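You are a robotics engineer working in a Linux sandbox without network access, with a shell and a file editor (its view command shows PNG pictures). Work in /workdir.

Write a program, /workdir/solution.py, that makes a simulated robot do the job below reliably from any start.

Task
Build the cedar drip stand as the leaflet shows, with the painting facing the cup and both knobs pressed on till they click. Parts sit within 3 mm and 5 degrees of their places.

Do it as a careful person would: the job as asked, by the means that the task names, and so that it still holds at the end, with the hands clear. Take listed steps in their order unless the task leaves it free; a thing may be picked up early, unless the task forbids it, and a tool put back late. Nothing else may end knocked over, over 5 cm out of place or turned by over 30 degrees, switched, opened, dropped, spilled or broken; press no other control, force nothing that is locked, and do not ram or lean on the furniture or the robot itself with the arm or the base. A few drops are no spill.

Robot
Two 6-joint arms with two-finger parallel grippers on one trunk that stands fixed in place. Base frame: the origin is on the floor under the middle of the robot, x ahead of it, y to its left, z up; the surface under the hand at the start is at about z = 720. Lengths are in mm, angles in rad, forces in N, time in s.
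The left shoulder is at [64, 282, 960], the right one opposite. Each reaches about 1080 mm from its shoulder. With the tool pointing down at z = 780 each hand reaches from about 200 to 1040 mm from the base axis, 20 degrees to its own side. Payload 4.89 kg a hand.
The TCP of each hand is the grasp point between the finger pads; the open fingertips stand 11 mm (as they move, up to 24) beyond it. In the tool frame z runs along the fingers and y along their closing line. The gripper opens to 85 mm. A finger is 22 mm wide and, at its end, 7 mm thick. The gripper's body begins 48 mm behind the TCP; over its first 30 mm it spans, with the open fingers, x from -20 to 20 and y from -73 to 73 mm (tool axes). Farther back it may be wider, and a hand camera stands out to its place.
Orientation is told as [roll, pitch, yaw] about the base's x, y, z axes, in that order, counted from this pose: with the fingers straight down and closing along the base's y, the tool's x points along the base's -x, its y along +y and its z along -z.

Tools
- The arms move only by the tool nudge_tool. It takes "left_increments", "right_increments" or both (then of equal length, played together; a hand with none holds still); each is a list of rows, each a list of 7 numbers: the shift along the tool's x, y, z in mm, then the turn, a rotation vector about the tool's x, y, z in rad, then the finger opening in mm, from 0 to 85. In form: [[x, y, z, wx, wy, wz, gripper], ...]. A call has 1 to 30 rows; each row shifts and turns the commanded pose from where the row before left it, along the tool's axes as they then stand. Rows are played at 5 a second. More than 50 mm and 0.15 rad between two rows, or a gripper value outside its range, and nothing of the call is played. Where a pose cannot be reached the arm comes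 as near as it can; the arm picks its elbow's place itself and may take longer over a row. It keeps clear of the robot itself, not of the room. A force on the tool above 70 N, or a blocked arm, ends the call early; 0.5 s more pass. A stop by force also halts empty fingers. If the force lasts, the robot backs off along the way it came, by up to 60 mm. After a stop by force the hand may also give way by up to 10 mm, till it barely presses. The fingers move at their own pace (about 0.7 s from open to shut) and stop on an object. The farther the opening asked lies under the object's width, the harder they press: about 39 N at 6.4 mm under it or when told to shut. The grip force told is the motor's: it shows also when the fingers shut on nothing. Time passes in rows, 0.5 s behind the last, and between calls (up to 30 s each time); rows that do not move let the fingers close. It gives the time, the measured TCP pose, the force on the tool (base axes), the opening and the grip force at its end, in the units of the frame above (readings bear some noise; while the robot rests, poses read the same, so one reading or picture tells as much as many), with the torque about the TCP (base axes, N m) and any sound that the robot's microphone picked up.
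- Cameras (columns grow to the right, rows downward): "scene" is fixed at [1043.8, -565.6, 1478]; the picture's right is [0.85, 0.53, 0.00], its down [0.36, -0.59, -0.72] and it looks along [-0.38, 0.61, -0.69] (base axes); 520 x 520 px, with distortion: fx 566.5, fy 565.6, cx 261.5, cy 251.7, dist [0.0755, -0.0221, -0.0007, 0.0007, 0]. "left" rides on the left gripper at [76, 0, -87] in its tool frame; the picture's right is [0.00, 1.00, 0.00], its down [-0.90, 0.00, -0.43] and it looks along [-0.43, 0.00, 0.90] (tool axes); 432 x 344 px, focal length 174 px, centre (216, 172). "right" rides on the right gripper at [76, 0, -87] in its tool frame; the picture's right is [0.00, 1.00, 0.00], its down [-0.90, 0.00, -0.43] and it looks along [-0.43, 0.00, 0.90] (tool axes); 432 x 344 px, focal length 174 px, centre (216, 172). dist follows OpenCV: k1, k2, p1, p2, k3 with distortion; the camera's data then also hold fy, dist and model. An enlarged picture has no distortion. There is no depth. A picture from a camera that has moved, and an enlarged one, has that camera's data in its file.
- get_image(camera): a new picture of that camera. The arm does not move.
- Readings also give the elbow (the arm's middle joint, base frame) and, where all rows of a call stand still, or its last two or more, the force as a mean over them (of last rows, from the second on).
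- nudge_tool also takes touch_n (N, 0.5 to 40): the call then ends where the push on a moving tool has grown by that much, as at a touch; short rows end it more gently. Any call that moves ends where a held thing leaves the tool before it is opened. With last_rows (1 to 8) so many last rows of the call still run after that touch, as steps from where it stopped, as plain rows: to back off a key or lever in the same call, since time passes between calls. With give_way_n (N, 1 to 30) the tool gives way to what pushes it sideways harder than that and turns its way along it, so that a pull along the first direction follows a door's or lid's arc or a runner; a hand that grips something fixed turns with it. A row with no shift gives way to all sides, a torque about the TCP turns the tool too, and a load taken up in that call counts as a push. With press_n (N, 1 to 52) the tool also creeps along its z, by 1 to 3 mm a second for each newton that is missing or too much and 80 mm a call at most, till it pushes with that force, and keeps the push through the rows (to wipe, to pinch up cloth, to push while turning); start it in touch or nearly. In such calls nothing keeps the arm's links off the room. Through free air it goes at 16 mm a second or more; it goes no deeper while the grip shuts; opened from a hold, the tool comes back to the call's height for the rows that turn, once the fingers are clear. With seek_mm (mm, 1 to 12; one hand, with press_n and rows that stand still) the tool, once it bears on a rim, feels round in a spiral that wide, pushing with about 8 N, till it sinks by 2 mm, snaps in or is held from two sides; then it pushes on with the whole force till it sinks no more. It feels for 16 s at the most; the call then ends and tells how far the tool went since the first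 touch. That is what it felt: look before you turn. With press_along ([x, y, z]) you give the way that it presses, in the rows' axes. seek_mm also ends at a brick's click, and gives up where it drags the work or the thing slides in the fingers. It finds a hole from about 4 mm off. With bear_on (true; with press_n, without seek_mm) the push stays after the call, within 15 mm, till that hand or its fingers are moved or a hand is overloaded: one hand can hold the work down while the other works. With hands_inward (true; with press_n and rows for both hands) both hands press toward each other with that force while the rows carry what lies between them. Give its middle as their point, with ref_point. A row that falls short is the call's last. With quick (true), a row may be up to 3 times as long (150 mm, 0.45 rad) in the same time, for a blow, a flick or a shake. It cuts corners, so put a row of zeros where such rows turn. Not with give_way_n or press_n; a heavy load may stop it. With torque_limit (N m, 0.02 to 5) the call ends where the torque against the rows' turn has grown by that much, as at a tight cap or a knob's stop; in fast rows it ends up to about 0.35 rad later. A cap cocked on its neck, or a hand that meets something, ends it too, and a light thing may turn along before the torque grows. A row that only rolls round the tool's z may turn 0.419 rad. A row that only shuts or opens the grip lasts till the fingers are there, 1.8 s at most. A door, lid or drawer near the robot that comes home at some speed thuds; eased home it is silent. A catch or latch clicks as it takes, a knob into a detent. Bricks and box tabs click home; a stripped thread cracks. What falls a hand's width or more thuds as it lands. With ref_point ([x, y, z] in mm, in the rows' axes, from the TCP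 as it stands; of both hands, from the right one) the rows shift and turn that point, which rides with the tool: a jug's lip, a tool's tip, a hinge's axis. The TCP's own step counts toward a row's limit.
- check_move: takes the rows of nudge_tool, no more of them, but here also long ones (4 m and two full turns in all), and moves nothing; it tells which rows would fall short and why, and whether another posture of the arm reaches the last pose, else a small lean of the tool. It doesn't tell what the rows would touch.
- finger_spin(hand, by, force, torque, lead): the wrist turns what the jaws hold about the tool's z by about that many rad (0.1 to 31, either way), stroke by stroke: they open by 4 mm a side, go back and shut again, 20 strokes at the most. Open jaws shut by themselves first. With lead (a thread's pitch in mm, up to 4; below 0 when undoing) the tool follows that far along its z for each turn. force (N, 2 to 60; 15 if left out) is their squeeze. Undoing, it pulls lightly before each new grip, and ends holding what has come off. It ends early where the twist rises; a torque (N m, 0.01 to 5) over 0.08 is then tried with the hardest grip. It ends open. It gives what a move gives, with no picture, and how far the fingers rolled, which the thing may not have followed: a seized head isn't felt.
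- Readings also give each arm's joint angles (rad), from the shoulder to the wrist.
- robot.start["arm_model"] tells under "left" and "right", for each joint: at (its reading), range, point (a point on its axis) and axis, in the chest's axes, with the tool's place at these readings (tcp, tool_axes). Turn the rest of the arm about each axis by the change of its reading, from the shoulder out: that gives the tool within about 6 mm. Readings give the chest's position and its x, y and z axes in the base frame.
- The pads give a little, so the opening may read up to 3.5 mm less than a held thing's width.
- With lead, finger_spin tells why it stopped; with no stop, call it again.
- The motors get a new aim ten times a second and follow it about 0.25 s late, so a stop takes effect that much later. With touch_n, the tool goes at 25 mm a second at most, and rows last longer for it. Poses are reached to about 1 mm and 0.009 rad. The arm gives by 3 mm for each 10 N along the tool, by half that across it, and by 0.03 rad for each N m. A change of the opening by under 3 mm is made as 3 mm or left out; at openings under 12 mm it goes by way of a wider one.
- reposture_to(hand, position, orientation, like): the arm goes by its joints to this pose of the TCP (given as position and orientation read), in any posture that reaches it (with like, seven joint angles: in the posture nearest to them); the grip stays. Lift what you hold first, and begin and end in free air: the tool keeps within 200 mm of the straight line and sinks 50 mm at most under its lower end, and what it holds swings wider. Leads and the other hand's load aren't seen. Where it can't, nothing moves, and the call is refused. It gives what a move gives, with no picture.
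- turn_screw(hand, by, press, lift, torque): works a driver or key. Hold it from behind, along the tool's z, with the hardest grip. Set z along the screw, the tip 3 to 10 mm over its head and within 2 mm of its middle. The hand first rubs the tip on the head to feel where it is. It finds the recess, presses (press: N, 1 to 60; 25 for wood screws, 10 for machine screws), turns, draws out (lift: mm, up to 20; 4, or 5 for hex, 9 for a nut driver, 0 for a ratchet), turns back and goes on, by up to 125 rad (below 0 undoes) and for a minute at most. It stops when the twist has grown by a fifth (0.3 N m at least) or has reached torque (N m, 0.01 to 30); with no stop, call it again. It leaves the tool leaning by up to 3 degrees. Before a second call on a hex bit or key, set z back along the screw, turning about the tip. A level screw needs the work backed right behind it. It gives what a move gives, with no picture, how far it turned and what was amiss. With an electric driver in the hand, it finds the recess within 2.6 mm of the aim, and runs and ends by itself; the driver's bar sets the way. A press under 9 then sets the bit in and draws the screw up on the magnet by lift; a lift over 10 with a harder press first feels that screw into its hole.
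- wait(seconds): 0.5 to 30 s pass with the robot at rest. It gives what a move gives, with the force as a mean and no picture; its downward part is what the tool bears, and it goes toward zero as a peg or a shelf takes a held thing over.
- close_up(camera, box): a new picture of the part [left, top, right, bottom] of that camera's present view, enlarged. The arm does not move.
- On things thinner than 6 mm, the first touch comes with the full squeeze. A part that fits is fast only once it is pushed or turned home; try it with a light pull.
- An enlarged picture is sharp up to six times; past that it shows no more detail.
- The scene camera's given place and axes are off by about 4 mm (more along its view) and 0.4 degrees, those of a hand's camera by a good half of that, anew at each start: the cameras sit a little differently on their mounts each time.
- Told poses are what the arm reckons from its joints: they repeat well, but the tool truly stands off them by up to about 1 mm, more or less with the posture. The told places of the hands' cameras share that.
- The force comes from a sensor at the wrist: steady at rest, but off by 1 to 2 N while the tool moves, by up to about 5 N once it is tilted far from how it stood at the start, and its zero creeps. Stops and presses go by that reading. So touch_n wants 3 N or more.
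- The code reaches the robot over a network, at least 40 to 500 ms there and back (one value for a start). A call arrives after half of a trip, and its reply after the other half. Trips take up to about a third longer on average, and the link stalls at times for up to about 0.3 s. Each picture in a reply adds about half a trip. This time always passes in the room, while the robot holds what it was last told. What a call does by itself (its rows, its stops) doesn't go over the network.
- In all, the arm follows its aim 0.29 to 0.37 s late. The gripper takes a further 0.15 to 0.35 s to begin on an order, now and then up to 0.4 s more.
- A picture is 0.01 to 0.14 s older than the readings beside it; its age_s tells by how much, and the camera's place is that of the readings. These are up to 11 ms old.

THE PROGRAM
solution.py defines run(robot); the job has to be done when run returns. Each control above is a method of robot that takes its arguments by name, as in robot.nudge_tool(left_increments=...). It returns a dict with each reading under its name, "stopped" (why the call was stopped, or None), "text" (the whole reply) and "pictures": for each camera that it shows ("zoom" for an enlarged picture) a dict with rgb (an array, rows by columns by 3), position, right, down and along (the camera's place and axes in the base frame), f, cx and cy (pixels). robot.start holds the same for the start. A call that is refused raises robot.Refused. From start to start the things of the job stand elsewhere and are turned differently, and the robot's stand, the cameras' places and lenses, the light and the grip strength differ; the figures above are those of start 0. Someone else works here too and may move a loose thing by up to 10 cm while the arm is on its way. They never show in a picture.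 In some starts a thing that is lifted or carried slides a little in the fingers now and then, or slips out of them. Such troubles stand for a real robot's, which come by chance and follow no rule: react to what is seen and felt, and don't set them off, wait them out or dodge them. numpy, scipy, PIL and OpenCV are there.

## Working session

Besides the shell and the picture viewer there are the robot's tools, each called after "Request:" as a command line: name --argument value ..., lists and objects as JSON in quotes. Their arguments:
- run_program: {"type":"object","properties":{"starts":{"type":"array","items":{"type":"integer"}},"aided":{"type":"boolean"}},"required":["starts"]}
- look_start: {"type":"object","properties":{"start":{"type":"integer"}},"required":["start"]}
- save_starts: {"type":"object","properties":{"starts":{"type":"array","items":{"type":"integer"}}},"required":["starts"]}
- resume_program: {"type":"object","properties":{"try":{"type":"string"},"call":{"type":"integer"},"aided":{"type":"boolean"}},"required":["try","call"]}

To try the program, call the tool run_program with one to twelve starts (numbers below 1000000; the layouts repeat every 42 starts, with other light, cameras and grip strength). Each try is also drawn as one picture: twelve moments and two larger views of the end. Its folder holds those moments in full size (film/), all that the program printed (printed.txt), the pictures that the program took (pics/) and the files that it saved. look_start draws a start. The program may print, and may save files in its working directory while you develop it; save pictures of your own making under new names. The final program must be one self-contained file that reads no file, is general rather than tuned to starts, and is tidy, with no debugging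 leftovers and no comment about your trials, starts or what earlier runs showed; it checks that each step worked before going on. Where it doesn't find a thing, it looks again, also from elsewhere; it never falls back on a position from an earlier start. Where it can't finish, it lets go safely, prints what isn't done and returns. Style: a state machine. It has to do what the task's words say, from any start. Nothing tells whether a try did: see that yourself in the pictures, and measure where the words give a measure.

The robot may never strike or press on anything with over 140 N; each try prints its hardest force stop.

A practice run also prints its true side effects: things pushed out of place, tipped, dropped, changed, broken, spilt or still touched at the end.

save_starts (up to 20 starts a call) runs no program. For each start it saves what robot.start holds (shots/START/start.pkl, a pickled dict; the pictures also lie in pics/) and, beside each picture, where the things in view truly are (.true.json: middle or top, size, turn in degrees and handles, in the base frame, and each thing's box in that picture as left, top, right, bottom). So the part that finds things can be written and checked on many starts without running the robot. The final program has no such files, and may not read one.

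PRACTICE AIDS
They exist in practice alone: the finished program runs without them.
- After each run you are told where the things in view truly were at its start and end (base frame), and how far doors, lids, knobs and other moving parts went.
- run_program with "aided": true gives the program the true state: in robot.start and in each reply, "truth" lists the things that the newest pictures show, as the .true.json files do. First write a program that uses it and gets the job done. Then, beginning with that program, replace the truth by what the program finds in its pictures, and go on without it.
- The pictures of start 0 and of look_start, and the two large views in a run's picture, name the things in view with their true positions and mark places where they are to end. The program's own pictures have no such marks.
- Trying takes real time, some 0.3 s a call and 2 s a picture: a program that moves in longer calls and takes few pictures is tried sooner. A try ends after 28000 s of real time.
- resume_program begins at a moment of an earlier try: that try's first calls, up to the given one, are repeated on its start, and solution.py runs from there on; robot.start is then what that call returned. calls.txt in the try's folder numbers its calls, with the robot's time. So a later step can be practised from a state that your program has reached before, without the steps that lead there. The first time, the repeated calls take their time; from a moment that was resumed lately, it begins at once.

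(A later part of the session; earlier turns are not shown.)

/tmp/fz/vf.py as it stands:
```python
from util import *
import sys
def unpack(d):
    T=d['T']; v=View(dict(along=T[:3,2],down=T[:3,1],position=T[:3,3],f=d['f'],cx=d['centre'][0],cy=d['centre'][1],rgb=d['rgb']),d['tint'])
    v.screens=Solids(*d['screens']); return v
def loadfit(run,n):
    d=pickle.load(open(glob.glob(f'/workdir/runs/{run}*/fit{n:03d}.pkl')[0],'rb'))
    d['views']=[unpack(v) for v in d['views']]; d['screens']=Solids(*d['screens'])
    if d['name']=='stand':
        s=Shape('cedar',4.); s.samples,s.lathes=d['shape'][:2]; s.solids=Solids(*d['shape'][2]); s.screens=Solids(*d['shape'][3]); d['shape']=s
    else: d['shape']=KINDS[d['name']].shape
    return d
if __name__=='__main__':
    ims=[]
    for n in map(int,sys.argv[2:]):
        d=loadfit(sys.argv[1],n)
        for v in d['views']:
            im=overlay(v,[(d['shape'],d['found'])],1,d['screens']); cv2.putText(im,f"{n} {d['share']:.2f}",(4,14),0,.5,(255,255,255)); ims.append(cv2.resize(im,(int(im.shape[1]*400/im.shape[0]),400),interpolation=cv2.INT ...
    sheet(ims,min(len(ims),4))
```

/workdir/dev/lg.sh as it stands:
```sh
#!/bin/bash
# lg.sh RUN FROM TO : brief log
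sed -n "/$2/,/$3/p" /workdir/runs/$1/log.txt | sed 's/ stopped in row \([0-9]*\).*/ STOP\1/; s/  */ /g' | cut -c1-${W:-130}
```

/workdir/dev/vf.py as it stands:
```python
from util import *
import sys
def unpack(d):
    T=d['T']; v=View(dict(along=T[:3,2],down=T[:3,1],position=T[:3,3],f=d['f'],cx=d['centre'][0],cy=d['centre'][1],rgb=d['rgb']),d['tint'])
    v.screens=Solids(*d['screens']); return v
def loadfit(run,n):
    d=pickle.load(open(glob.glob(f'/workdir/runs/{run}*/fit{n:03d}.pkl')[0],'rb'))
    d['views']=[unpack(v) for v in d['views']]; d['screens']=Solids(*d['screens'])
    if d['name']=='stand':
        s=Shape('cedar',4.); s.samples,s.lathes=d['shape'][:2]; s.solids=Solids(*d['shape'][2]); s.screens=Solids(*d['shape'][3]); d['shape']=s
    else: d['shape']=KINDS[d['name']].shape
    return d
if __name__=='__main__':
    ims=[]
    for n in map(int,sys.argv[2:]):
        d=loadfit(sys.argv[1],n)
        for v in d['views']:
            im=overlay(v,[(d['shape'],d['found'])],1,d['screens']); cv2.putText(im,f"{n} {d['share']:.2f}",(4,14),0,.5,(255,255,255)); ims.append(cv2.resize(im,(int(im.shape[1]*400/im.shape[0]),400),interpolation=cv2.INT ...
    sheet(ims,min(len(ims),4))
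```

```bash
cd /workdir/dev && python vf.py 036_start36 129 130 135 136 142 143; W=170 ./lg.sh 036_start36 155 171 | grep "DEV\|fit\|==" ; W=170 ./lg.sh 036_start36 213 239 | grep -v "n=1 p"
```

```text
 fit#5 knob views 1 share 0.94 n 105 moved [1.25 1.05 0.44] [ 0.16 -0.05 -0. ] 0.0s
== align [second post] call 155 cpu 160
 fit#52 stand views 1 share 0.68 n 681 moved [ 1.33 -0.14 -0.28] [0.03 0.12 0.37] 0.1s
 fit#53 stand views 1 share 0.85 n 517 moved [ 2.9 -1.2 -0.06] [-0.06 -0.05 -0.16] 0.1s
 fit#54 post views 2 share 0.68 n 725 moved [-0.15 -0.15 -0.21] [-0.02 0.03 -0.27] 0.1s
 fit#55 post views 2 share 0.72 n 567 moved [ 0.14 -0.66 0.11] [ 0.12 -0.63 0.03] 0.1s
 fit#56 post views 2 share 0.72 n 567 moved [ 0.1 -0.68 0.16] [ 0.13 -0.65 0.1 ] 0.6s
 DEV short 26.3
 fit#57 stand views 1 share 0.94 n 82 moved [-1.83 0.47 0.05] [ 0.01 -0.01 0.24] 0.0s
 fit#58 stand views 1 share 0.94 n 212 moved [0.79 0.59 0.22] [-0. -0.04 0.04] 0.1s
 fit#59 post views 2 share 0.84 n 22 moved [-0.02 0.02 0.03] [ 0.01 -0. 0. ] 0.0s
 fit#60 post views 2 share 0.84 n 252 moved [ 1.27 -0.38 -0.56] [0.47 0.24 0.12] 0.1s
 fit#61 post views 2 share 0.84 n 252 moved [ 1.5 -0.46 -0.58] [0.51 0.35 0.1 ] 0.4s
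 fit#62 post views 2 share 0.85 n 251 moved [ 0.73 0.56 -0.46] [0.37 0.34 0.08] 0.1s
== insert [second post] call 163 cpu 165
 DEV short 1.2
== release [second post] call 167 cpu 165
== check [second post] call 169 cpu 165
 fit#63 stand views 1 share 0.74 n 587 moved [-0.77 -0.41 0.32] [ 0. -0.2 0.02] 0.1s
 fit#64 stand views 1 share 0.74 n 512 moved [-2.53 1.95 -0.45] [-0.1 0.13 0.02] 0.1s
 fit#65 post views 2 share 0.68 n 638 moved [-0.17 -0.43 -0.03] [-0.37 -0.24 -0.7 ] 0.1s
 DEV misfit second post 0.21 0.68 [ 0.2 -1. -0. ]
 fit#66 post views 2 share 0.72 n 697 moved [-0.22 -0.25 -0.21] [-0.04 0.02 -0.33] 0.1s
== next_step [second post] call 171 cpu 166
== choose_way [cup] call 272 cpu 224
== grasp [cup] call 272 cpu 224
 fit#103 cup views 1 share 0.99 n 219 moved [-0.4 0.61 -0.54] [ 0.65 0.17 -0. ] 0.0s
== lift [cup] call 277 cpu 225
 fit#104 cup views 1 share 0.97 n 207 moved [ 0.23 -0.64 -0.71] [ 0.41 0.31 -0. ] 0.0s
 fit#105 cup views 1 share 0.97 n 207 moved [ 0.23 -0.64 -0.72] [0.44 0.33 0. ] 0.2s
== carry [cup] call 279 cpu 225
== align [cup] call 280 cpu 225
 fit#106 stand views 1 share 0.57 n 191 moved [ 0.86 -1.05 0. ] [-0.07 -0.02 -0.33] 0.1s
 fit#107 stand views 1 share 0.69 n 402 moved [ 0.72 -0.15 -0.01] [ 0.02 -0.01 -0.17] 0.1s
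 fit#108 post views 2 share 0.56 n 266 moved [ 0.23 -0.13 0.35] [ 0.01 -0.06 0.09] 0.1s
 fit#109 post views 2 share 0.60 n 62 moved [ 0.04 0.06 -0.03] [ 0.01 -0.01 -0. ] 0.1s
 fit#110 cup views 2 share 0.93 n 291 moved [ 0.42 -0.48 -0.47] [0.07 0.21 0. ] 0.1s
 fit#111 cup views 2 share 0.93 n 291 moved [ 0.43 -0.48 -0.47] [ 0.08 0.22 -0.03] 0.4s
 DEV short 11.8
 fit#112 stand views 1 share 0.54 n 118 moved [ 0.05 -0.88 0.05] [-0.02 -0.03 -0.14] 0.1s
 fit#113 stand views 1 share 0.70 n 296 moved [-0.5 -0.34 0.06] [-0.01 0.02 0.12] 0.1s
 fit#114 post views 2 share 0.56 n 176 moved [0. 0. 0.06] [-0.01 -0.01 0.04] 0.1s
 fit#115 post views 2 share 0.53 n 33 moved [0.05 0.08 0. ] [-0.01 -0. 0. ] 0.1s
 fit#116 cup views 2 share 0.98 n 279 moved [ 0.05 0.62 -0.03] [0.02 0.11 0. ] 0.0s
 fit#117 cup views 2 share 0.98 n 279 moved [ 0.05 0.62 -0.03] [ 0.02 0.11 -0.05] 0.3s
 fit#118 cup views 2 share 0.98 n 279 moved [-0.01 0.62 -0.03] [ 0. 0.08 -0. ] 0.1s
== insert [cup] call 287 cpu 231
 DEV short 0.5
== release [cup] call 291 cpu 231
== check [cup] call 293 cpu 231
 fit#119 stand views 1 share 0.69 n 119 moved [ 0.24 -1.08 0.09] [-0.03 0. -0.33] 0.0s
 fit#120 stand views 1 share 0.76 n 288 moved [-0.04 0.08 0.06] [-0.02 0.03 0.06] 0.1s
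 fit#121 cup views 2 share 0.93 n 354 moved [0.6 0.09 0.58] [-0.68 -0.81 0. ] 0.1s
 DEV misfit cup 0.34 0.93 [ 1. -0.2 0.6]
 fit#122 post views 2 share 0.69 n 166 moved [-0.06 -0.04 0.04] [-0.01 -0. 0.04] 0.1s
 fit#123 post views 2 share 0.70 n 35 moved [-0.03 0.04 0.02] [ 0.01 0.01 -0. ] 0.0s
== next_step [cup] call 295 cpu 232
== locate [top board] call 295 cpu 232
 fit#124 top views 2 share 0.93 n 550 moved [ 2.71 1.31 -0.03] [ 0.42 -0.11 0.16] 0.3s
 fit#125 top views 2 share 0.93 n 550 moved [ 2.71 1.31 -0.03] [ 0.42 -0.11 0.16] 0.3s
== choose_way [top board] call 299 cpu 233
== grasp [top board] call 299 cpu 233
 fit#126 top views 1 share 0.99 n 255 moved [-0.51 0.3 -0.54] [-0.09 0.2 -0.08] 0.0s
== lift [top board] call 306 cpu 234
 fit#127 top views 1 share 1.00 n 140 moved [-1. -0.98 -1.47] [-0.11 0.36 0.01] 0.0s
 fit#128 top views 1 share 1.00 n 140 moved [-1. -0.97 -1.61] [-0.18 0.45 0.01] 0.2s
== carry [top board] call 308 cpu 234
== align [top board] call 310 cpu 234
 fit#129 stand views 1 share 0.59 n 627 moved [2.58 1.75 0.13] [-0.02 -0.03 -1.3 ] 0.1s
 fit#130 stand views 1 share 0.62 n 546 moved [0.84 2.77 0.19] [-0.01 0.13 0.09] 0.1s
 fit#131 post views 2 share 0.59 n 652 moved [-0.03 0.03 -0.02] [ 0.02 -0.07 -0.06] 0.1s
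 fit#132 post views 2 share 0.64 n 522 moved [-0.18 -0.02 0.05] [-0.1 0.05 0.11] 0.1s
 fit#133 top views 2 share 0.84 n 850 moved [ 1.01 2.06 -2.66] [ 0.37 -0.06 -0.11] 0.1s
 fit#134 top views 2 share 0.84 n 850 moved [ 1.02 2.16 -2.68] [ 0.38 -0.06 -0.13] 0.7s
 DEV short 35.3
 fit#135 stand views 1 share 0.72 n 156 moved [-0.7 -0.08 0.02] [-0.01 0.01 0.01] 0.1s
 fit#136 stand views 1 share 0.59 n 197 moved [ 1.64 -3.5 -0.06] [-0.03 0.05 -0.37] 0.1s
 fit#137 post views 2 share 0.64 n 180 moved [ 0. 0.07 -0.2 ] [0. 0.08 0.04] 0.1s
 fit#138 post views 2 share 0.55 n 208 moved [-0.03 -0.07 0.01] [-0.05 0.04 -0.01] 0.1s
 fit#139 top views 2 share 0.72 n 519 moved [-3.08 1.52 -1.29] [-0.36 0.58 0.92] 0.1s
 fit#140 top views 2 share 0.72 n 520 moved [-3.15 1.54 -1.32] [-0.37 0.61 0.98] 0.5s
 fit#141 top views 2 share 0.70 n 517 moved [-0.32 -0.39 0.37] [ 0. 0.14 -0.17] 0.1s
== insert [top board] call 322 cpu 240
 DEV short 22.8
 DEV short 22.5
 DEV short 21.4
 fit#142 stand views 1 share 0.15 n 236 moved [ 0.25 -3.52 -0.06] [-0.03 0.01 -0.35] 0.1s
 fit#143 stand views 1 share 0.19 n 409 moved [-1.34 -2.1 -0.03] [-0.03 0.08 -0.1 ] 0.1s
== recover [top board] call 337 cpu 242
 fit#144 base views 2 share 0.68 n 555 moved [ 2.62 -1.77 0.06] [ 0.02 -0.08 -0.66] 0.1s
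 fit#145 post views 2 share 0.56 n 26 moved [-0.57 -0.14 0.47] [-0. 0.02 0. ] 0.1s
 fit#146 post views 2 share 0.38 n 313 moved [4.65 2.01 4.85] [ 0.11 -0.17 0.05] 0.1s
== carry [top board] call 345 cpu 242
== align [top board] call 346 cpu 242
 fit#147 stand views 1 share 0.19 n 637 moved [-5.46 -6.98 -0.13] [ 0.02 0.07 -0.91] 0.1s
 fit#148 stand views 1 share 0.36 n 580 moved [ 2.17 -2.69 0.12] [-0.07 -0.12 0.65] 0.1s
== recover [top board] call 352 cpu 245
 fit#149 base views 3 share 0.70 n 715 moved [ 2.64 -1.02 -0.08] [ 0.07 -0.06 -0.55] 0.1s
 fit#150 post views 3 share 0.41 n 235 moved [-4.46 1.79 0.92] [-0.01 0. 0.03] 0.1s
 fit#151 post views 3 share 0.35 n 420 moved [2.43 4.49 2.83] [ 0.18 -0.07 -0.01] 0.1s
== carry [top board] call 362 cpu 245
== align [top board] call 362 cpu 245
 fit#152 stand views 1 share 0.18 n 439 moved [ 2.77 -6.83 -0.02] [ 0.02 0.05 -1.54] 0.1s
 fit#153 stand views 1 share 0.31 n 437 moved [ 7.51 -0.48 -0.09] [ 0. -0.02 -1.17] 0.1s
== recover [top board] call 367 cpu 248
 fit#154 base views 2 share 0.70 n 533 moved [ 2.37 -2.45 -0.01] [ 0.03 -0.06 -0.67] 0.1s
 fit#155 post views 2 share 0.00 n 0 moved [ 0. 0. -0.] [0. 0. 0.] 0.0s
 fit#156 post views 2 share 0.35 n 274 moved [-2. 4.02 2.71] [ 0.09 -0.01 0. ] 0.1s
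== carry [top board] call 375 cpu 251
== hold_out [top board] call 376 cpu 251
 fit#157 top views 1 share 0.88 n 146 moved [-1.79 -1.14 -1.54] [-2.1 -4.49 0.86] 0.0s
 fit#158 top views 1 share 0.97 n 147 moved [-2.16 -1.25 -0.75] [-1.64 -5.87 0.86] 0.2s
 fit#159 top views 2 share 0.71 n 537 moved [0.37 1.89 2.03] [0.4 0.18 0.16] 0.4s
 fit#160 top views 2 share 0.71 n 537 moved [0.37 1.89 2.03] [0.4 0.18 0.16] 4.2s
 fit#161 top views 2 share 0.71 n 537 moved [0.37 1.89 2.03] [0.4 0.18 0.16] 0.3s
== grasp [top board] call 380 cpu 259
 fit#162 top views 1 share 0.95 n 83 moved [-0.26 -0.27 0.05] [-0.01 0.2 -0.02] 0.0s
== lift [top board] call 385 cpu 259
 fit#163 top views 1 share 0.99 n 38 moved [ 0.1 -0.34 -0.03] [ 0.01 -0.02 -0.24] 0.0s
 fit#164 top views 1 share 0.99 n 38 moved [-0.4 -0.38 -0.03] [ 0. -0.01 -0.91] 0.1s
== carry [top board] call 389 cpu 260
== hold_out [top board] call 390 cpu 260
 fit#165 top views 1 share 0.95 n 41 moved [ 0.01 -0.01 0.25] [-0. 0.16 0.04] 0.0s
 fit#166 top views 1 share 0.98 n 43 moved [ 2.79 -1.8 0.05] [-0.04 -0.18 4.19] 0.1s
 fit#167 top views 2 share 0.81 n 687 moved [ 2.11 -0.27 -2.06] [-0.52 0.36 -3.95] 0.3s
 fit#168 top views 2 share 0.81 n 687 moved [ 2.11 -0.27 -2.06] [-0.52 0.36 -3.95] 0.3s
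== grasp [top board] call 397 cpu 262
 fit#169 top views 1 share 0.95 n 230 moved [0.44 0.79 0.48] [ 0.18 -0.41 -0.02] 0.0s
== lift [top board] call 402 cpu 262
 fit#170 top views 1 share 0.98 n 139 moved [-0.51 -1.05 -0.74] [-0.01 -0.42 -0.13] 0.0s
 fit#171 top views 1 share 0.98 n 139 moved [-0.52 -1.06 -0.72] [-0.01 -0.48 -0.13] 0.2s
 fit#225 post views 2 share 0.60 n 1274 moved [-5.84 4.01 2.44] [-0.15 -0.17 -0.64] 0.6s
 fit#226 post views 2 share 0.60 n 1274 moved [-6. 4.14 2.43] [-0.22 -0.27 -0.68] 6.5s
 fit#227 post views 2 share 0.60 n 1274 moved [-5.89 4.05 2.43] [-0.18 -0.21 -0.64] 1.6s
== choose_way [second post] call 534 cpu 430
== grasp [second post] call 534 cpu 434
 fit#228 post views 1 share 0.87 n 267 moved [ 2.5 -3.55 -2.18] [ 0.23 -0.21 -0.02] 0.0s
== recover [second post] call 537 cpu 434
 fit#229 base views 6 share 0.64 n 1355 moved [ 1.11 -0.91 0.68] [ 0.03 0.09 -0.18] 0.2s
 fit#230 post views 6 share 0.39 n 720 moved [ 1.72 -0.78 0.56] [ 0.29 0.04 -0.01] 0.2s
== next_step [second post] call 556 cpu 439
== locate [second post] call 556 cpu 439
 fit#231 post views 2 share 0.67 n 923 moved [ 6.75 -4.41 -1.67] [ 0.03 -0.08 0.86] 0.4s
 fit#232 post views 2 share 0.67 n 923 moved [ 6.75 -4.41 -1.66] [ 0.03 -0.08 0.84] 6.6s
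 fit#233 post views 2 share 0.67 n 923 moved [ 6.75 -4.41 -1.66] [ 0.03 -0.08 0.85] 1.4s
== choose_way [second post] call 560 cpu 449
== grasp [second post] call 560 cpu 453
 fit#234 post views 1 share 0.83 n 265 moved [-2.24 0.73 0.34] [ 0.17 0.67 -0.1 ] 0.0s
== lift [second post] call 566 cpu 453
 fit#235 post views 1 share 0.80 n 171 moved [-2.16 -0.18 -0.18] [ 0.3 1.22 -0.08] 0.0s
 213 t=669.4 nudge r n=12 p=[ 718.5 -141. 1055.5] F=[ 0.6 -1.2 -0.7] o=6.1 
== align [panel] call 213 cpu 202
 215 t=677.1 nudge l n=27 p=[ 803.4 51.8 1026.6] F=[-1. 1.8 1. ] o=85.1 
 fit#81 stand views 1 share 0.71 n 670 moved [-3. 0.37 -0.18] [0.04 0.02 0.13] 0.1s
 fit#82 stand views 1 share 0.62 n 805 moved [-1.99 0.01 -0.16] [0.04 0.21 0.09] 0.1s
 fit#83 post views 2 share 0.58 n 771 moved [ 0.22 -0. -0.47] [-0.04 0.05 0.07] 0.1s
 fit#84 post views 2 share 0.75 n 503 moved [ 0.19 0.05 -0.05] [-0.02 -0.02 0.1 ] 0.1s
 fit#85 panel views 2 share 0.85 n 527 moved [ 0.53 -0.34 0.37] [ 0.16 -0.08 -0.26] 0.1s
 fit#86 panel views 2 share 0.85 n 528 moved [ 0.59 -0.33 0.35] [ 0.16 -0.08 -0.27] 0.5s
 fit#87 panel views 2 share 0.78 n 528 moved [ 0.77 -0.07 0.31] [ 0.46 179.91 0.24] 0.4s
 218 t=682.3 nudge r n=7 {'touch_n': 5.0} p=[ 721.4 -139.7 1029.2] F=[ 0.3 -0.8 -0.2] o=6.1 
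 DEV short 168.6
 221 t=690.8 nudge l n=23 p=[700.4 -26.3 963.5] F=[ 2.1 -0.4 2.5] o=85.1 
 fit#88 stand views 1 share 0.72 n 680 moved [-0.45 -0.54 -0.08] [-0. 0.19 -0.07] 0.1s
 fit#89 stand views 1 share 0.76 n 1112 moved [ 0.23 0.77 -0.2 ] [0.12 0.39 0.3 ] 0.2s
 fit#90 post views 2 share 0.76 n 908 moved [-0.02 -0.05 -0.67] [ 0.04 -0.11 0.14] 0.1s
 fit#91 post views 2 share 0.76 n 753 moved [-0.07 0.15 -0.04] [0.07 0.09 0.19] 0.1s
 fit#92 panel views 2 share 0.84 n 510 moved [-0.01 0.53 0.09] [0.2 0.08 0.59] 0.1s
 fit#93 panel views 2 share 0.85 n 510 moved [0.01 0.55 0.09] [0.19 0.09 0.6 ] 0.6s
 fit#94 panel views 2 share 0.76 n 502 moved [-0.15 0.56 0.01] [ 0.92 -179.97 -0.42] 0.3s
 fit#95 panel views 2 share 0.84 n 510 moved [-0.15 0.73 0.15] [0.17 0.07 0.58] 0.1s
== insert [panel] call 222 cpu 208
 223 t=698.9 nudge l n=25 p=[ 449.5 524.7 1188.9] F=[ 0.2 -0.2 0.1] o=85.1 
 224 t=700.8 nudge r n=5 p=[ 750.1 -173.1 1018. ] F=[ 0.6 -0.8 1.2] o=6.1 
 230 t=708.5 nudge r n=8 {'touch_n': 3.0} p=[ 749.1 -172.7 1010.6] F=[ 1. -1.7 1.6] o=6.1 STOP8
 DEV short 159.2
 231 t=714.0 nudge r n=23 {'touch_n': 5.0} p=[ 724. -141.7 1015.8] F=[-0.1 -0.9 -0.8] o=6.1 
 232 t=715.7 nudge r n=4 {'touch_n': 5.0} p=[ 723.8 -141.6 1009.7] F=[ 0.6 -1.1 -1.3] o=6.1 
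 DEV short 149.6
 233 t=718.0 nudge r n=7 {'touch_n': 5.0} p=[ 722.1 -139.9 989.6] F=[ 0.7 -0.6 -0.3] o=6.1 
 DEV short 129.5
 234 t=724.9 nudge r n=30 {'touch_n': 6.0} p=[ 722.6 -139.4 913.9] F=[-0.1 -0.5 -0.3] o=6.1 
 235 t=730.5 nudge r n=24 {'touch_n': 6.0} p=[ 722.6 -139.2 860.5] F=[ 0.2 -1.3 0.4] o=6.1 STOP24
 DEV short 0.4
== release [panel] call 235 cpu 209
 237 t=733.9 nudge r n=5 p=[ 715.2 -144.4 913.9] F=[ 0.3 -1. -0.6] o=22.1 
== check [panel] call 237 cpu 209
 239 t=742.4 nudge l n=30 p=[809.9 -27.2 876.8] F=[-0.3 2.1 0.9] o=85.1 
 fit#213 stand views 1 share 0.54 n 515 moved [-5.6 -1.04 0.05] [0.03 0.04 0.18] 0.1s
 fit#214 top views 1 share 0.57 n 403 moved [-1.23 -0.65 -1.17] [-0.14 -4.25 0.45] 0.0s
 DEV misfit top board 1.07 0.57 [-0.7 -0.7 -1.2]
 488 t=1394.7 nudge l n=6 p=[ 597.8 -19.2 1040.8] F=[ 2.4 -2.3 2.7] o=30.4 
 490 t=1402.1 nudge l n=29 p=[807. 49.2 986.4] F=[-0.6 0.8 1.5] o=30.4 
 fit#215 stand views 1 share 0.28 n 227 moved [-3.99 3.34 0.02] [ 0.02 -0. -0.18] 0.1s
 fit#216 stand views 1 share 0.57 n 454 moved [2.34 1.42 0.01] [ 0.02 -0. 0.24] 0.1s
 fit#217 top views 1 share 0.43 n 438 moved [-2.64 0.48 -4.96] [ 1.63 -2.82 2.01] 0.0s
 DEV misfit top board 2.26 0.43 [-2.3 0.7 -5. ]
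!! SETBACK it does not sit in its place
== recover [top board] call 491 cpu 296
 492 t=1408.7 nudge l n=25 p=[ 450.7 525.8 1189.4] F=[-0.2 0.2 -0.5] o=30.4 
 494 t=1414.5 nudge r n=15 p=[ 449.6 -526.7 1188.5] F=[ 1.2 -0.8 -1.2] o=76.8 
 496 t=1418.5 nudge l n=8 p=[ 587.9 466.6 1074.8] F=[-0.4 0.3 0.1] o=84.8 
 498 t=1424.6 nudge l n=24 p=[ 817.4 376.1 1075.8] F=[-0.7 -0.2 -0.2] o=84.8 
 500 t=1427.5 nudge l n=8 p=[ 756.5 106.4 1074.6] F=[-0.7 -0.2 0.3] o=84.8 
 502 t=1432.8 nudge l n=20 p=[ 450.7 525.3 1189.6] F=[-0.4 -1.1 -0.7] o=84.8 
 503 t=1435.5 nudge r n=9 p=[ 586.7 -373.1 1074.6] F=[ 1.2 0.1 -0.7] o=85.1 
 505 t=1440.4 nudge r n=18 p=[ 816.2 -283.3 1074.9] F=[ 0.9 -0.3 -0.8] o=85.1 
 507 t=1443.0 nudge r n=7 p=[ 756.1 -12.9 1075.7] F=[ 0.5 -1.1 -1.3] o=85.1 
 509 t=1449.2 nudge r n=24 p=[ 450.5 -526.4 1188.5] F=[ 1. -0.9 -1.2] o=85.1 
 fit#218 base views 6 share 0.60 n 1175 moved [ 1.57 -0.84 0.64] [ 0.05 0.22 -0.54] 0.3s
 fit#219 post views 6 share 0.42 n 664 moved [ 1.98 -0.39 -1.13] [ 0.19 -0.11 -0.04] 0.2s
== next_step [top board] call 509 cpu 301
== locate [second post] call 509 cpu 301
 510 t=1460.2 nudge l n=25 p=[747.5 39.8 930.3] F=[ 1.5 -1.2 2. ] o=84.8 
 512 t=1467.3 nudge l n=26 p=[842.8 48.6 945.1] F=[-0.8 1. 0.7] o=84.8 
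 fit#220 post views 2 share 0.68 n 929 moved [ 0.78 -1.99 1.4 ] [0.05 0.03 1.71] 0.4s
 fit#221 post views 2 share 0.68 n 929 moved [ 0.78 -1.98 1.4 ] [0.05 0.03 1.71] 6.3s
 fit#222 post views 2 share 0.68 n 929 moved [ 0.78 -1.98 1.4 ] [0.05 0.03 1.71] 1.4s
 at [783.8 -56.5 750.2] yaw -106.3 z [0.5 0.86 0.03]
== choose_way [second post] call 513 cpu 310
!! SETBACK no grasp is found for it
== recover [second post] call 513 cpu 415
 514 t=1503.9 nudge l n=27 p=[ 451.3 525.4 1190.5] F=[-0.2 -0.1 -0.8] o=84.8 
 517 t=1508.6 nudge l n=8 p=[ 546.3 399.8 1075.3] F=[-0.6 0.1 -0.3] o=84.8 
 519 t=1512.9 nudge l n=15 p=[ 775.8 310.2 1075.4] F=[-0.6 0.2 0.3] o=84.8 
 521 t=1515.8 nudge l n=8 p=[ 716.2 40. 1075.2] F=[-0.4 -0.1 -0.1] o=84.8 
 523 t=1521.1 nudge l n=20 p=[ 450.3 525.2 1190.1] F=[-0.6 -0.2 -0.3] o=84.8 
 524 t=1523.2 nudge r n=6 p=[ 545.4 -440. 1075.1] F=[ 0.4 -0.8 -0.6] o=85.1 
 526 t=1527.3 nudge r n=14 p=[ 775.1 -349.5 1074.9] F=[ 0.6 -0.5 -0.7] o=85.1 
 528 t=1530.3 nudge r n=8 p=[ 714.4 -80.3 1075.2] F=[ 0.5 -0.3 -0.6] o=85.1 
 530 t=1535.2 nudge r n=18 p=[ 449.9 -526.1 1189.2] F=[ 1.2 0. -0.3] o=85.1 
 fit#223 base views 6 share 0.62 n 1374 moved [ 1.16 -0.6 0.5 ] [ 0.01 0.04 -0.24] 0.3s
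 fit#224 post views 6 share 0.42 n 695 moved [ 2.09 -0.23 0.19] [ 0.16 0.24 -0.01] 0.2s
== next_step [second post] call 530 cpu 420
== locate [second post] call 530 cpu 420
 531 t=1545.9 nudge l n=23 p=[750. 78.5 924. ] F=[0.6 0.1 2.2] o=84.8 
 533 t=1552.3 nudge l n=23 p=[751.5 -13.6 955.8] F=[ 1.7 -3.8 1.1] o=84.8 
 fit#225 post views 2 share 0.60 n 1274 moved [-5.84 4.01 2.44] [-0.15 -0.17 -0.64] 0.6s
 fit#226 post views 2 share 0.60 n 1274 moved [-6. 4.14 2.43] [-0.22 -0.27 -0.68] 6.5s
 fit#227 post views 2 share 0.60 n 1274 moved [-5.89 4.05 2.43] [-0.18 -0.21 -0.64] 1.6s
 at [788.4 -56.1 744.7] yaw -125.8 z [0.51 0.86 0.03]
== choose_way [second post] call 534 cpu 430
 plan left cost 0.71 final False mating False grasp [ 19. 0. 115.] z [-0.82 0. -0.57] x [ 0.57 0. -0.82] goal [ 980.2 -100.6 884. ] yaw 89.3 z [-0.73 -0.15 0.66]
== grasp [second post] call 534 cpu 434
 536 t=1571.9 nudge l n=22 p=[861.9 68.8 812.9] F=[-1.1 1.4 0.9] o=51.8 
 fit#228 post views 1 share 0.87 n 267 moved [ 2.5 -3.55 -2.18] [ 0.23 -0.21 -0.02] 0.0s
!! SETBACK it is no longer where it was
== recover [second post] call 537 cpu 434
 539 t=1580.7 nudge l n=30 p=[ 508.1 512.7 1191.2] F=[-0.3 0.1 -0.2] o=51.8 
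 540 t=1582.6 nudge l n=5 p=[ 449.3 525. 1188.8] F=[-0.4 -0.3 -0.1] o=51.8 
 543 t=1587.9 nudge l n=8 p=[ 567.8 416.1 1074.8] F=[-0.8 0.1 -0.4] o=84.8 
 545 t=1593.2 nudge l n=20 p=[ 797.7 326.4 1075.5] F=[-1.1 0.3 -0.4] o=84.8 
 547 t=1596.0 nudge l n=8 p=[ 737.6 56.3 1075.3] F=[-0.8 0.5 -0.2] o=84.8 
 549 t=1601.3 nudge l n=20 p=[ 450. 525.5 1189.5] F=[-0.1 -0.5 -0.4] o=84.8 
 550 t=1603.6 nudge r n=7 p=[ 567.3 -423.9 1074.9] F=[ 0.6 -1.1 -1.3] o=85.1 
 552 t=1608.1 nudge r n=16 p=[ 797.1 -333. 1075.4] F=[ 0.4 -0.8 -0.6] o=85.1 
 554 t=1611.0 nudge r n=8 p=[ 736.3 -63.5 1074.8] F=[ 0.8 -0.7 -1.3] o=85.1 
 556 t=1616.7 nudge r n=20 p=[ 450.2 -525.7 1190.2] F=[ 0.9 -0.6 -1.1] o=85.1 
 fit#229 base views 6 share 0.64 n 1355 moved [ 1.11 -0.91 0.68] [ 0.03 0.09 -0.18] 0.2s
 fit#230 post views 6 share 0.39 n 720 moved [ 1.72 -0.78 0.56] [ 0.29 0.04 -0.01] 0.2s
== next_step [second post] call 556 cpu 439
== locate [second post] call 556 cpu 439
 557 t=1627.5 nudge l n=24 p=[765.5 68.3 925.7] F=[ 0.7 -0.2 1.9] o=84.8 
 559 t=1633.0 nudge l n=19 p=[846.7 112.9 918.3] F=[-0.6 1.3 0.7] o=84.8 
 fit#231 post views 2 share 0.67 n 923 moved [ 6.75 -4.41 -1.67] [ 0.03 -0.08 0.86] 0.4s
 fit#232 post views 2 share 0.67 n 923 moved [ 6.75 -4.41 -1.66] [ 0.03 -0.08 0.84] 6.6s
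 fit#233 post views 2 share 0.67 n 923 moved [ 6.75 -4.41 -1.66] [ 0.03 -0.08 0.85] 1.4s
 at [783.6 -55.5 751.5] yaw -97.6 z [0.51 0.86 0.03]
== choose_way [second post] call 560 cpu 449
 plan left cost 0.61 final False mating False grasp [ 12. 0. 113.] z [-0.94 0. -0.34] x [ 0.34 0. -0.94] goal [907.6 -94.4 858.6] yaw 120.0 z [ 0.13 -0.22 0.97]
== grasp [second post] call 560 cpu 453
 562 t=1653.9 nudge l n=30 p=[849.3 59.9 823.9] F=[-1. 1. 0.4] o=51.8 
 563 t=1655.2 nudge l n=2 p=[849.3 55.7 818.1] F=[-1.4 0.9 0.4] o=51.8 
 fit#234 post views 1 share 0.83 n 265 moved [-2.24 0.73 0.34] [ 0.17 0.67 -0.1 ] 0.0s
 565 t=1659.7 nudge l n=14 {'touch_n': 5.0} p=[840.7 40.9 766.4] F=[-0.9 1.4 0.3] o=51.8 
== lift [second post] call 566 cpu 453
 567 t=1663.1 nudge l n=5 p=[840.5 41.1 817. ] F=[-0.9 1.3 -0.9] o=40.0 
 fit#235 post views 1 share 0.80 n 171 moved [-2.16 -0.18 -0.18] [ 0.3 1.22 -0.08] 0.0s
 fit#236 post views 1 share 0.81 n 171 moved [-3.22 -0.12 -0.36] [ 0.27 0.88 -0. ] 0.2s
== carry [second post] call 568 cpu 454
 569 t=1671.0 nudge l n=30 p=[ 915.5 -108.9 970.9] F=[1. 0.4 1.1] o=40.0 
== hold_out [second post] call 569 cpu 454
 fit#237 post views 1 share 0.81 n 171 moved [-0.15 0.05 -0.22] [-0.05 0.13 -0.15] 0.0s
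 fit#238 post views 1 share 0.82 n 171 moved [ 0.96 0.04 -0.97] [-0.01 1.27 0.08] 0.2s
 572 t=1677.2 nudge r n=17 p=[ 848.2 -179.1 1112.5] F=[ 0.5 -1.4 0. ] o=85.1 
 fit#239 post views 2 share 0.74 n 601 moved [ 0.41 -0.02 0.71] [-0.19 -1.23 0.65] 0.3s
```

View /workdir/pics/m.png

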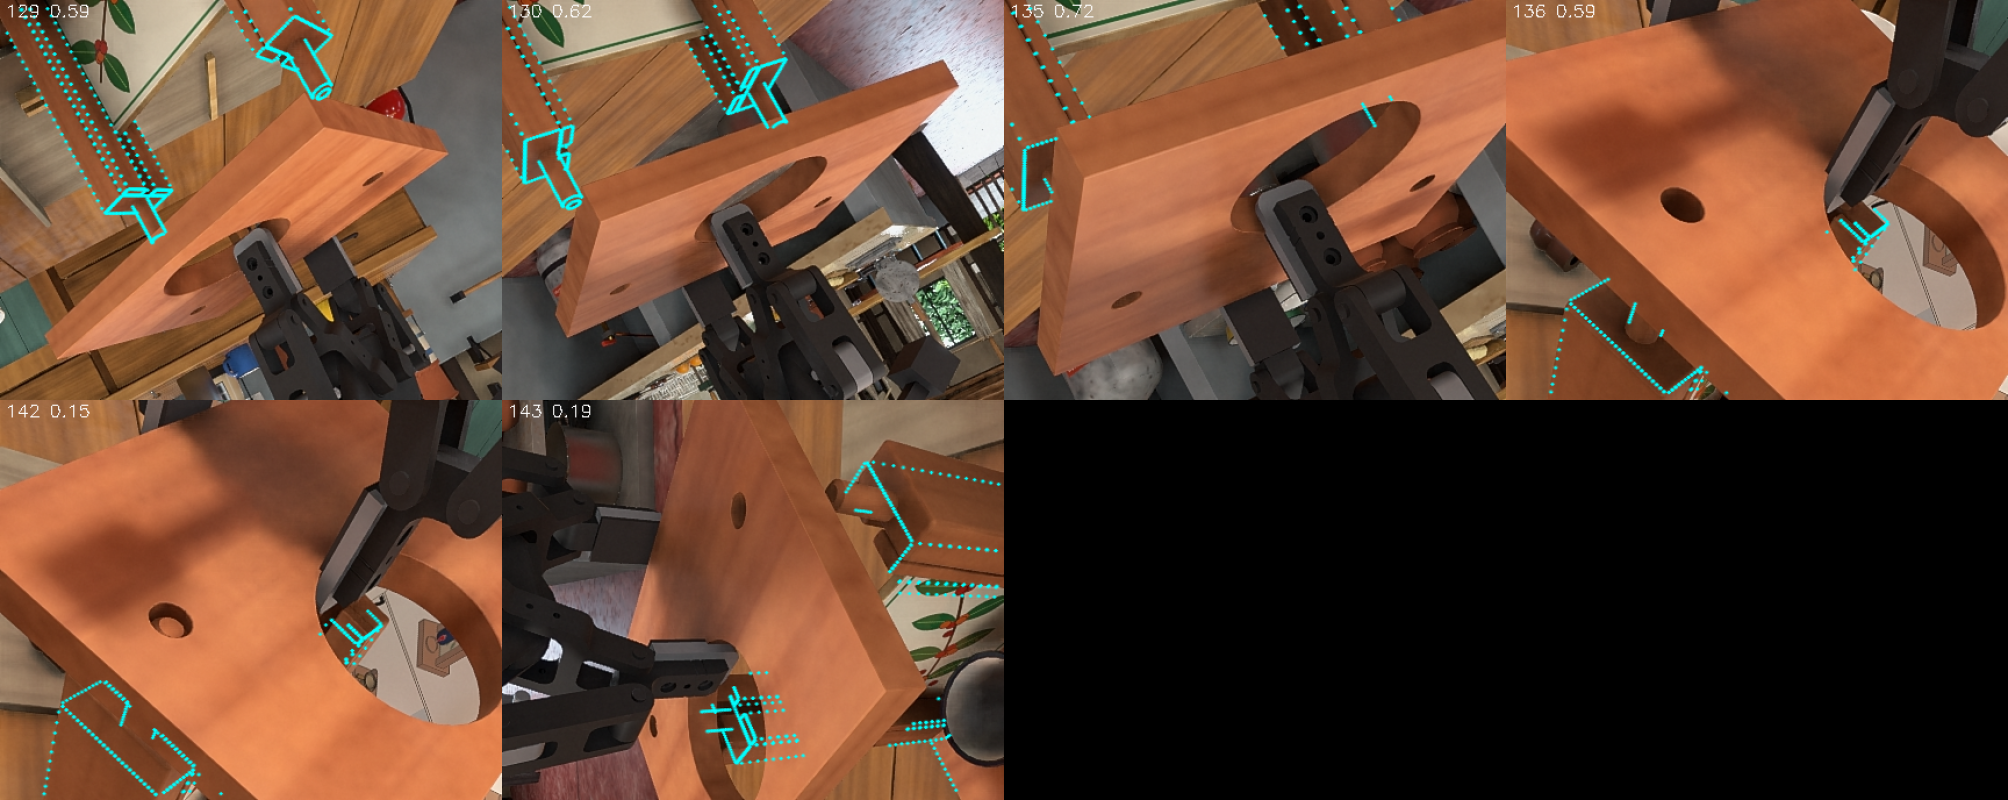

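```bash
cd /workdir; ls; wc -l src/*.py; ls runs 2>/dev/null | tail -20
```

```text
__pycache__
bak
build.sh
dev
mk.sh
mkd.sh
mont.py
pics
runs
shots
solution.py
src
start0
tab.py
   202 src/10_geometry.py
   250 src/20_shapes.py
   346 src/30_vision.py
   285 src/40_arm.py
   235 src/50_parts.py
   470 src/60_bench.py
    86 src/65_lever.py
   286 src/70_lookout.py
   578 src/80_builder.py
  2738 total
034_start20
034_start21
034_start22
034_start23
034_start24
034_start25
035_start26
035_start27
035_start28
035_start29
035_start30
035_start67
036_start109
036_start31
036_start32
036_start33
036_start34
036_start35
036_start36
036_start69
```

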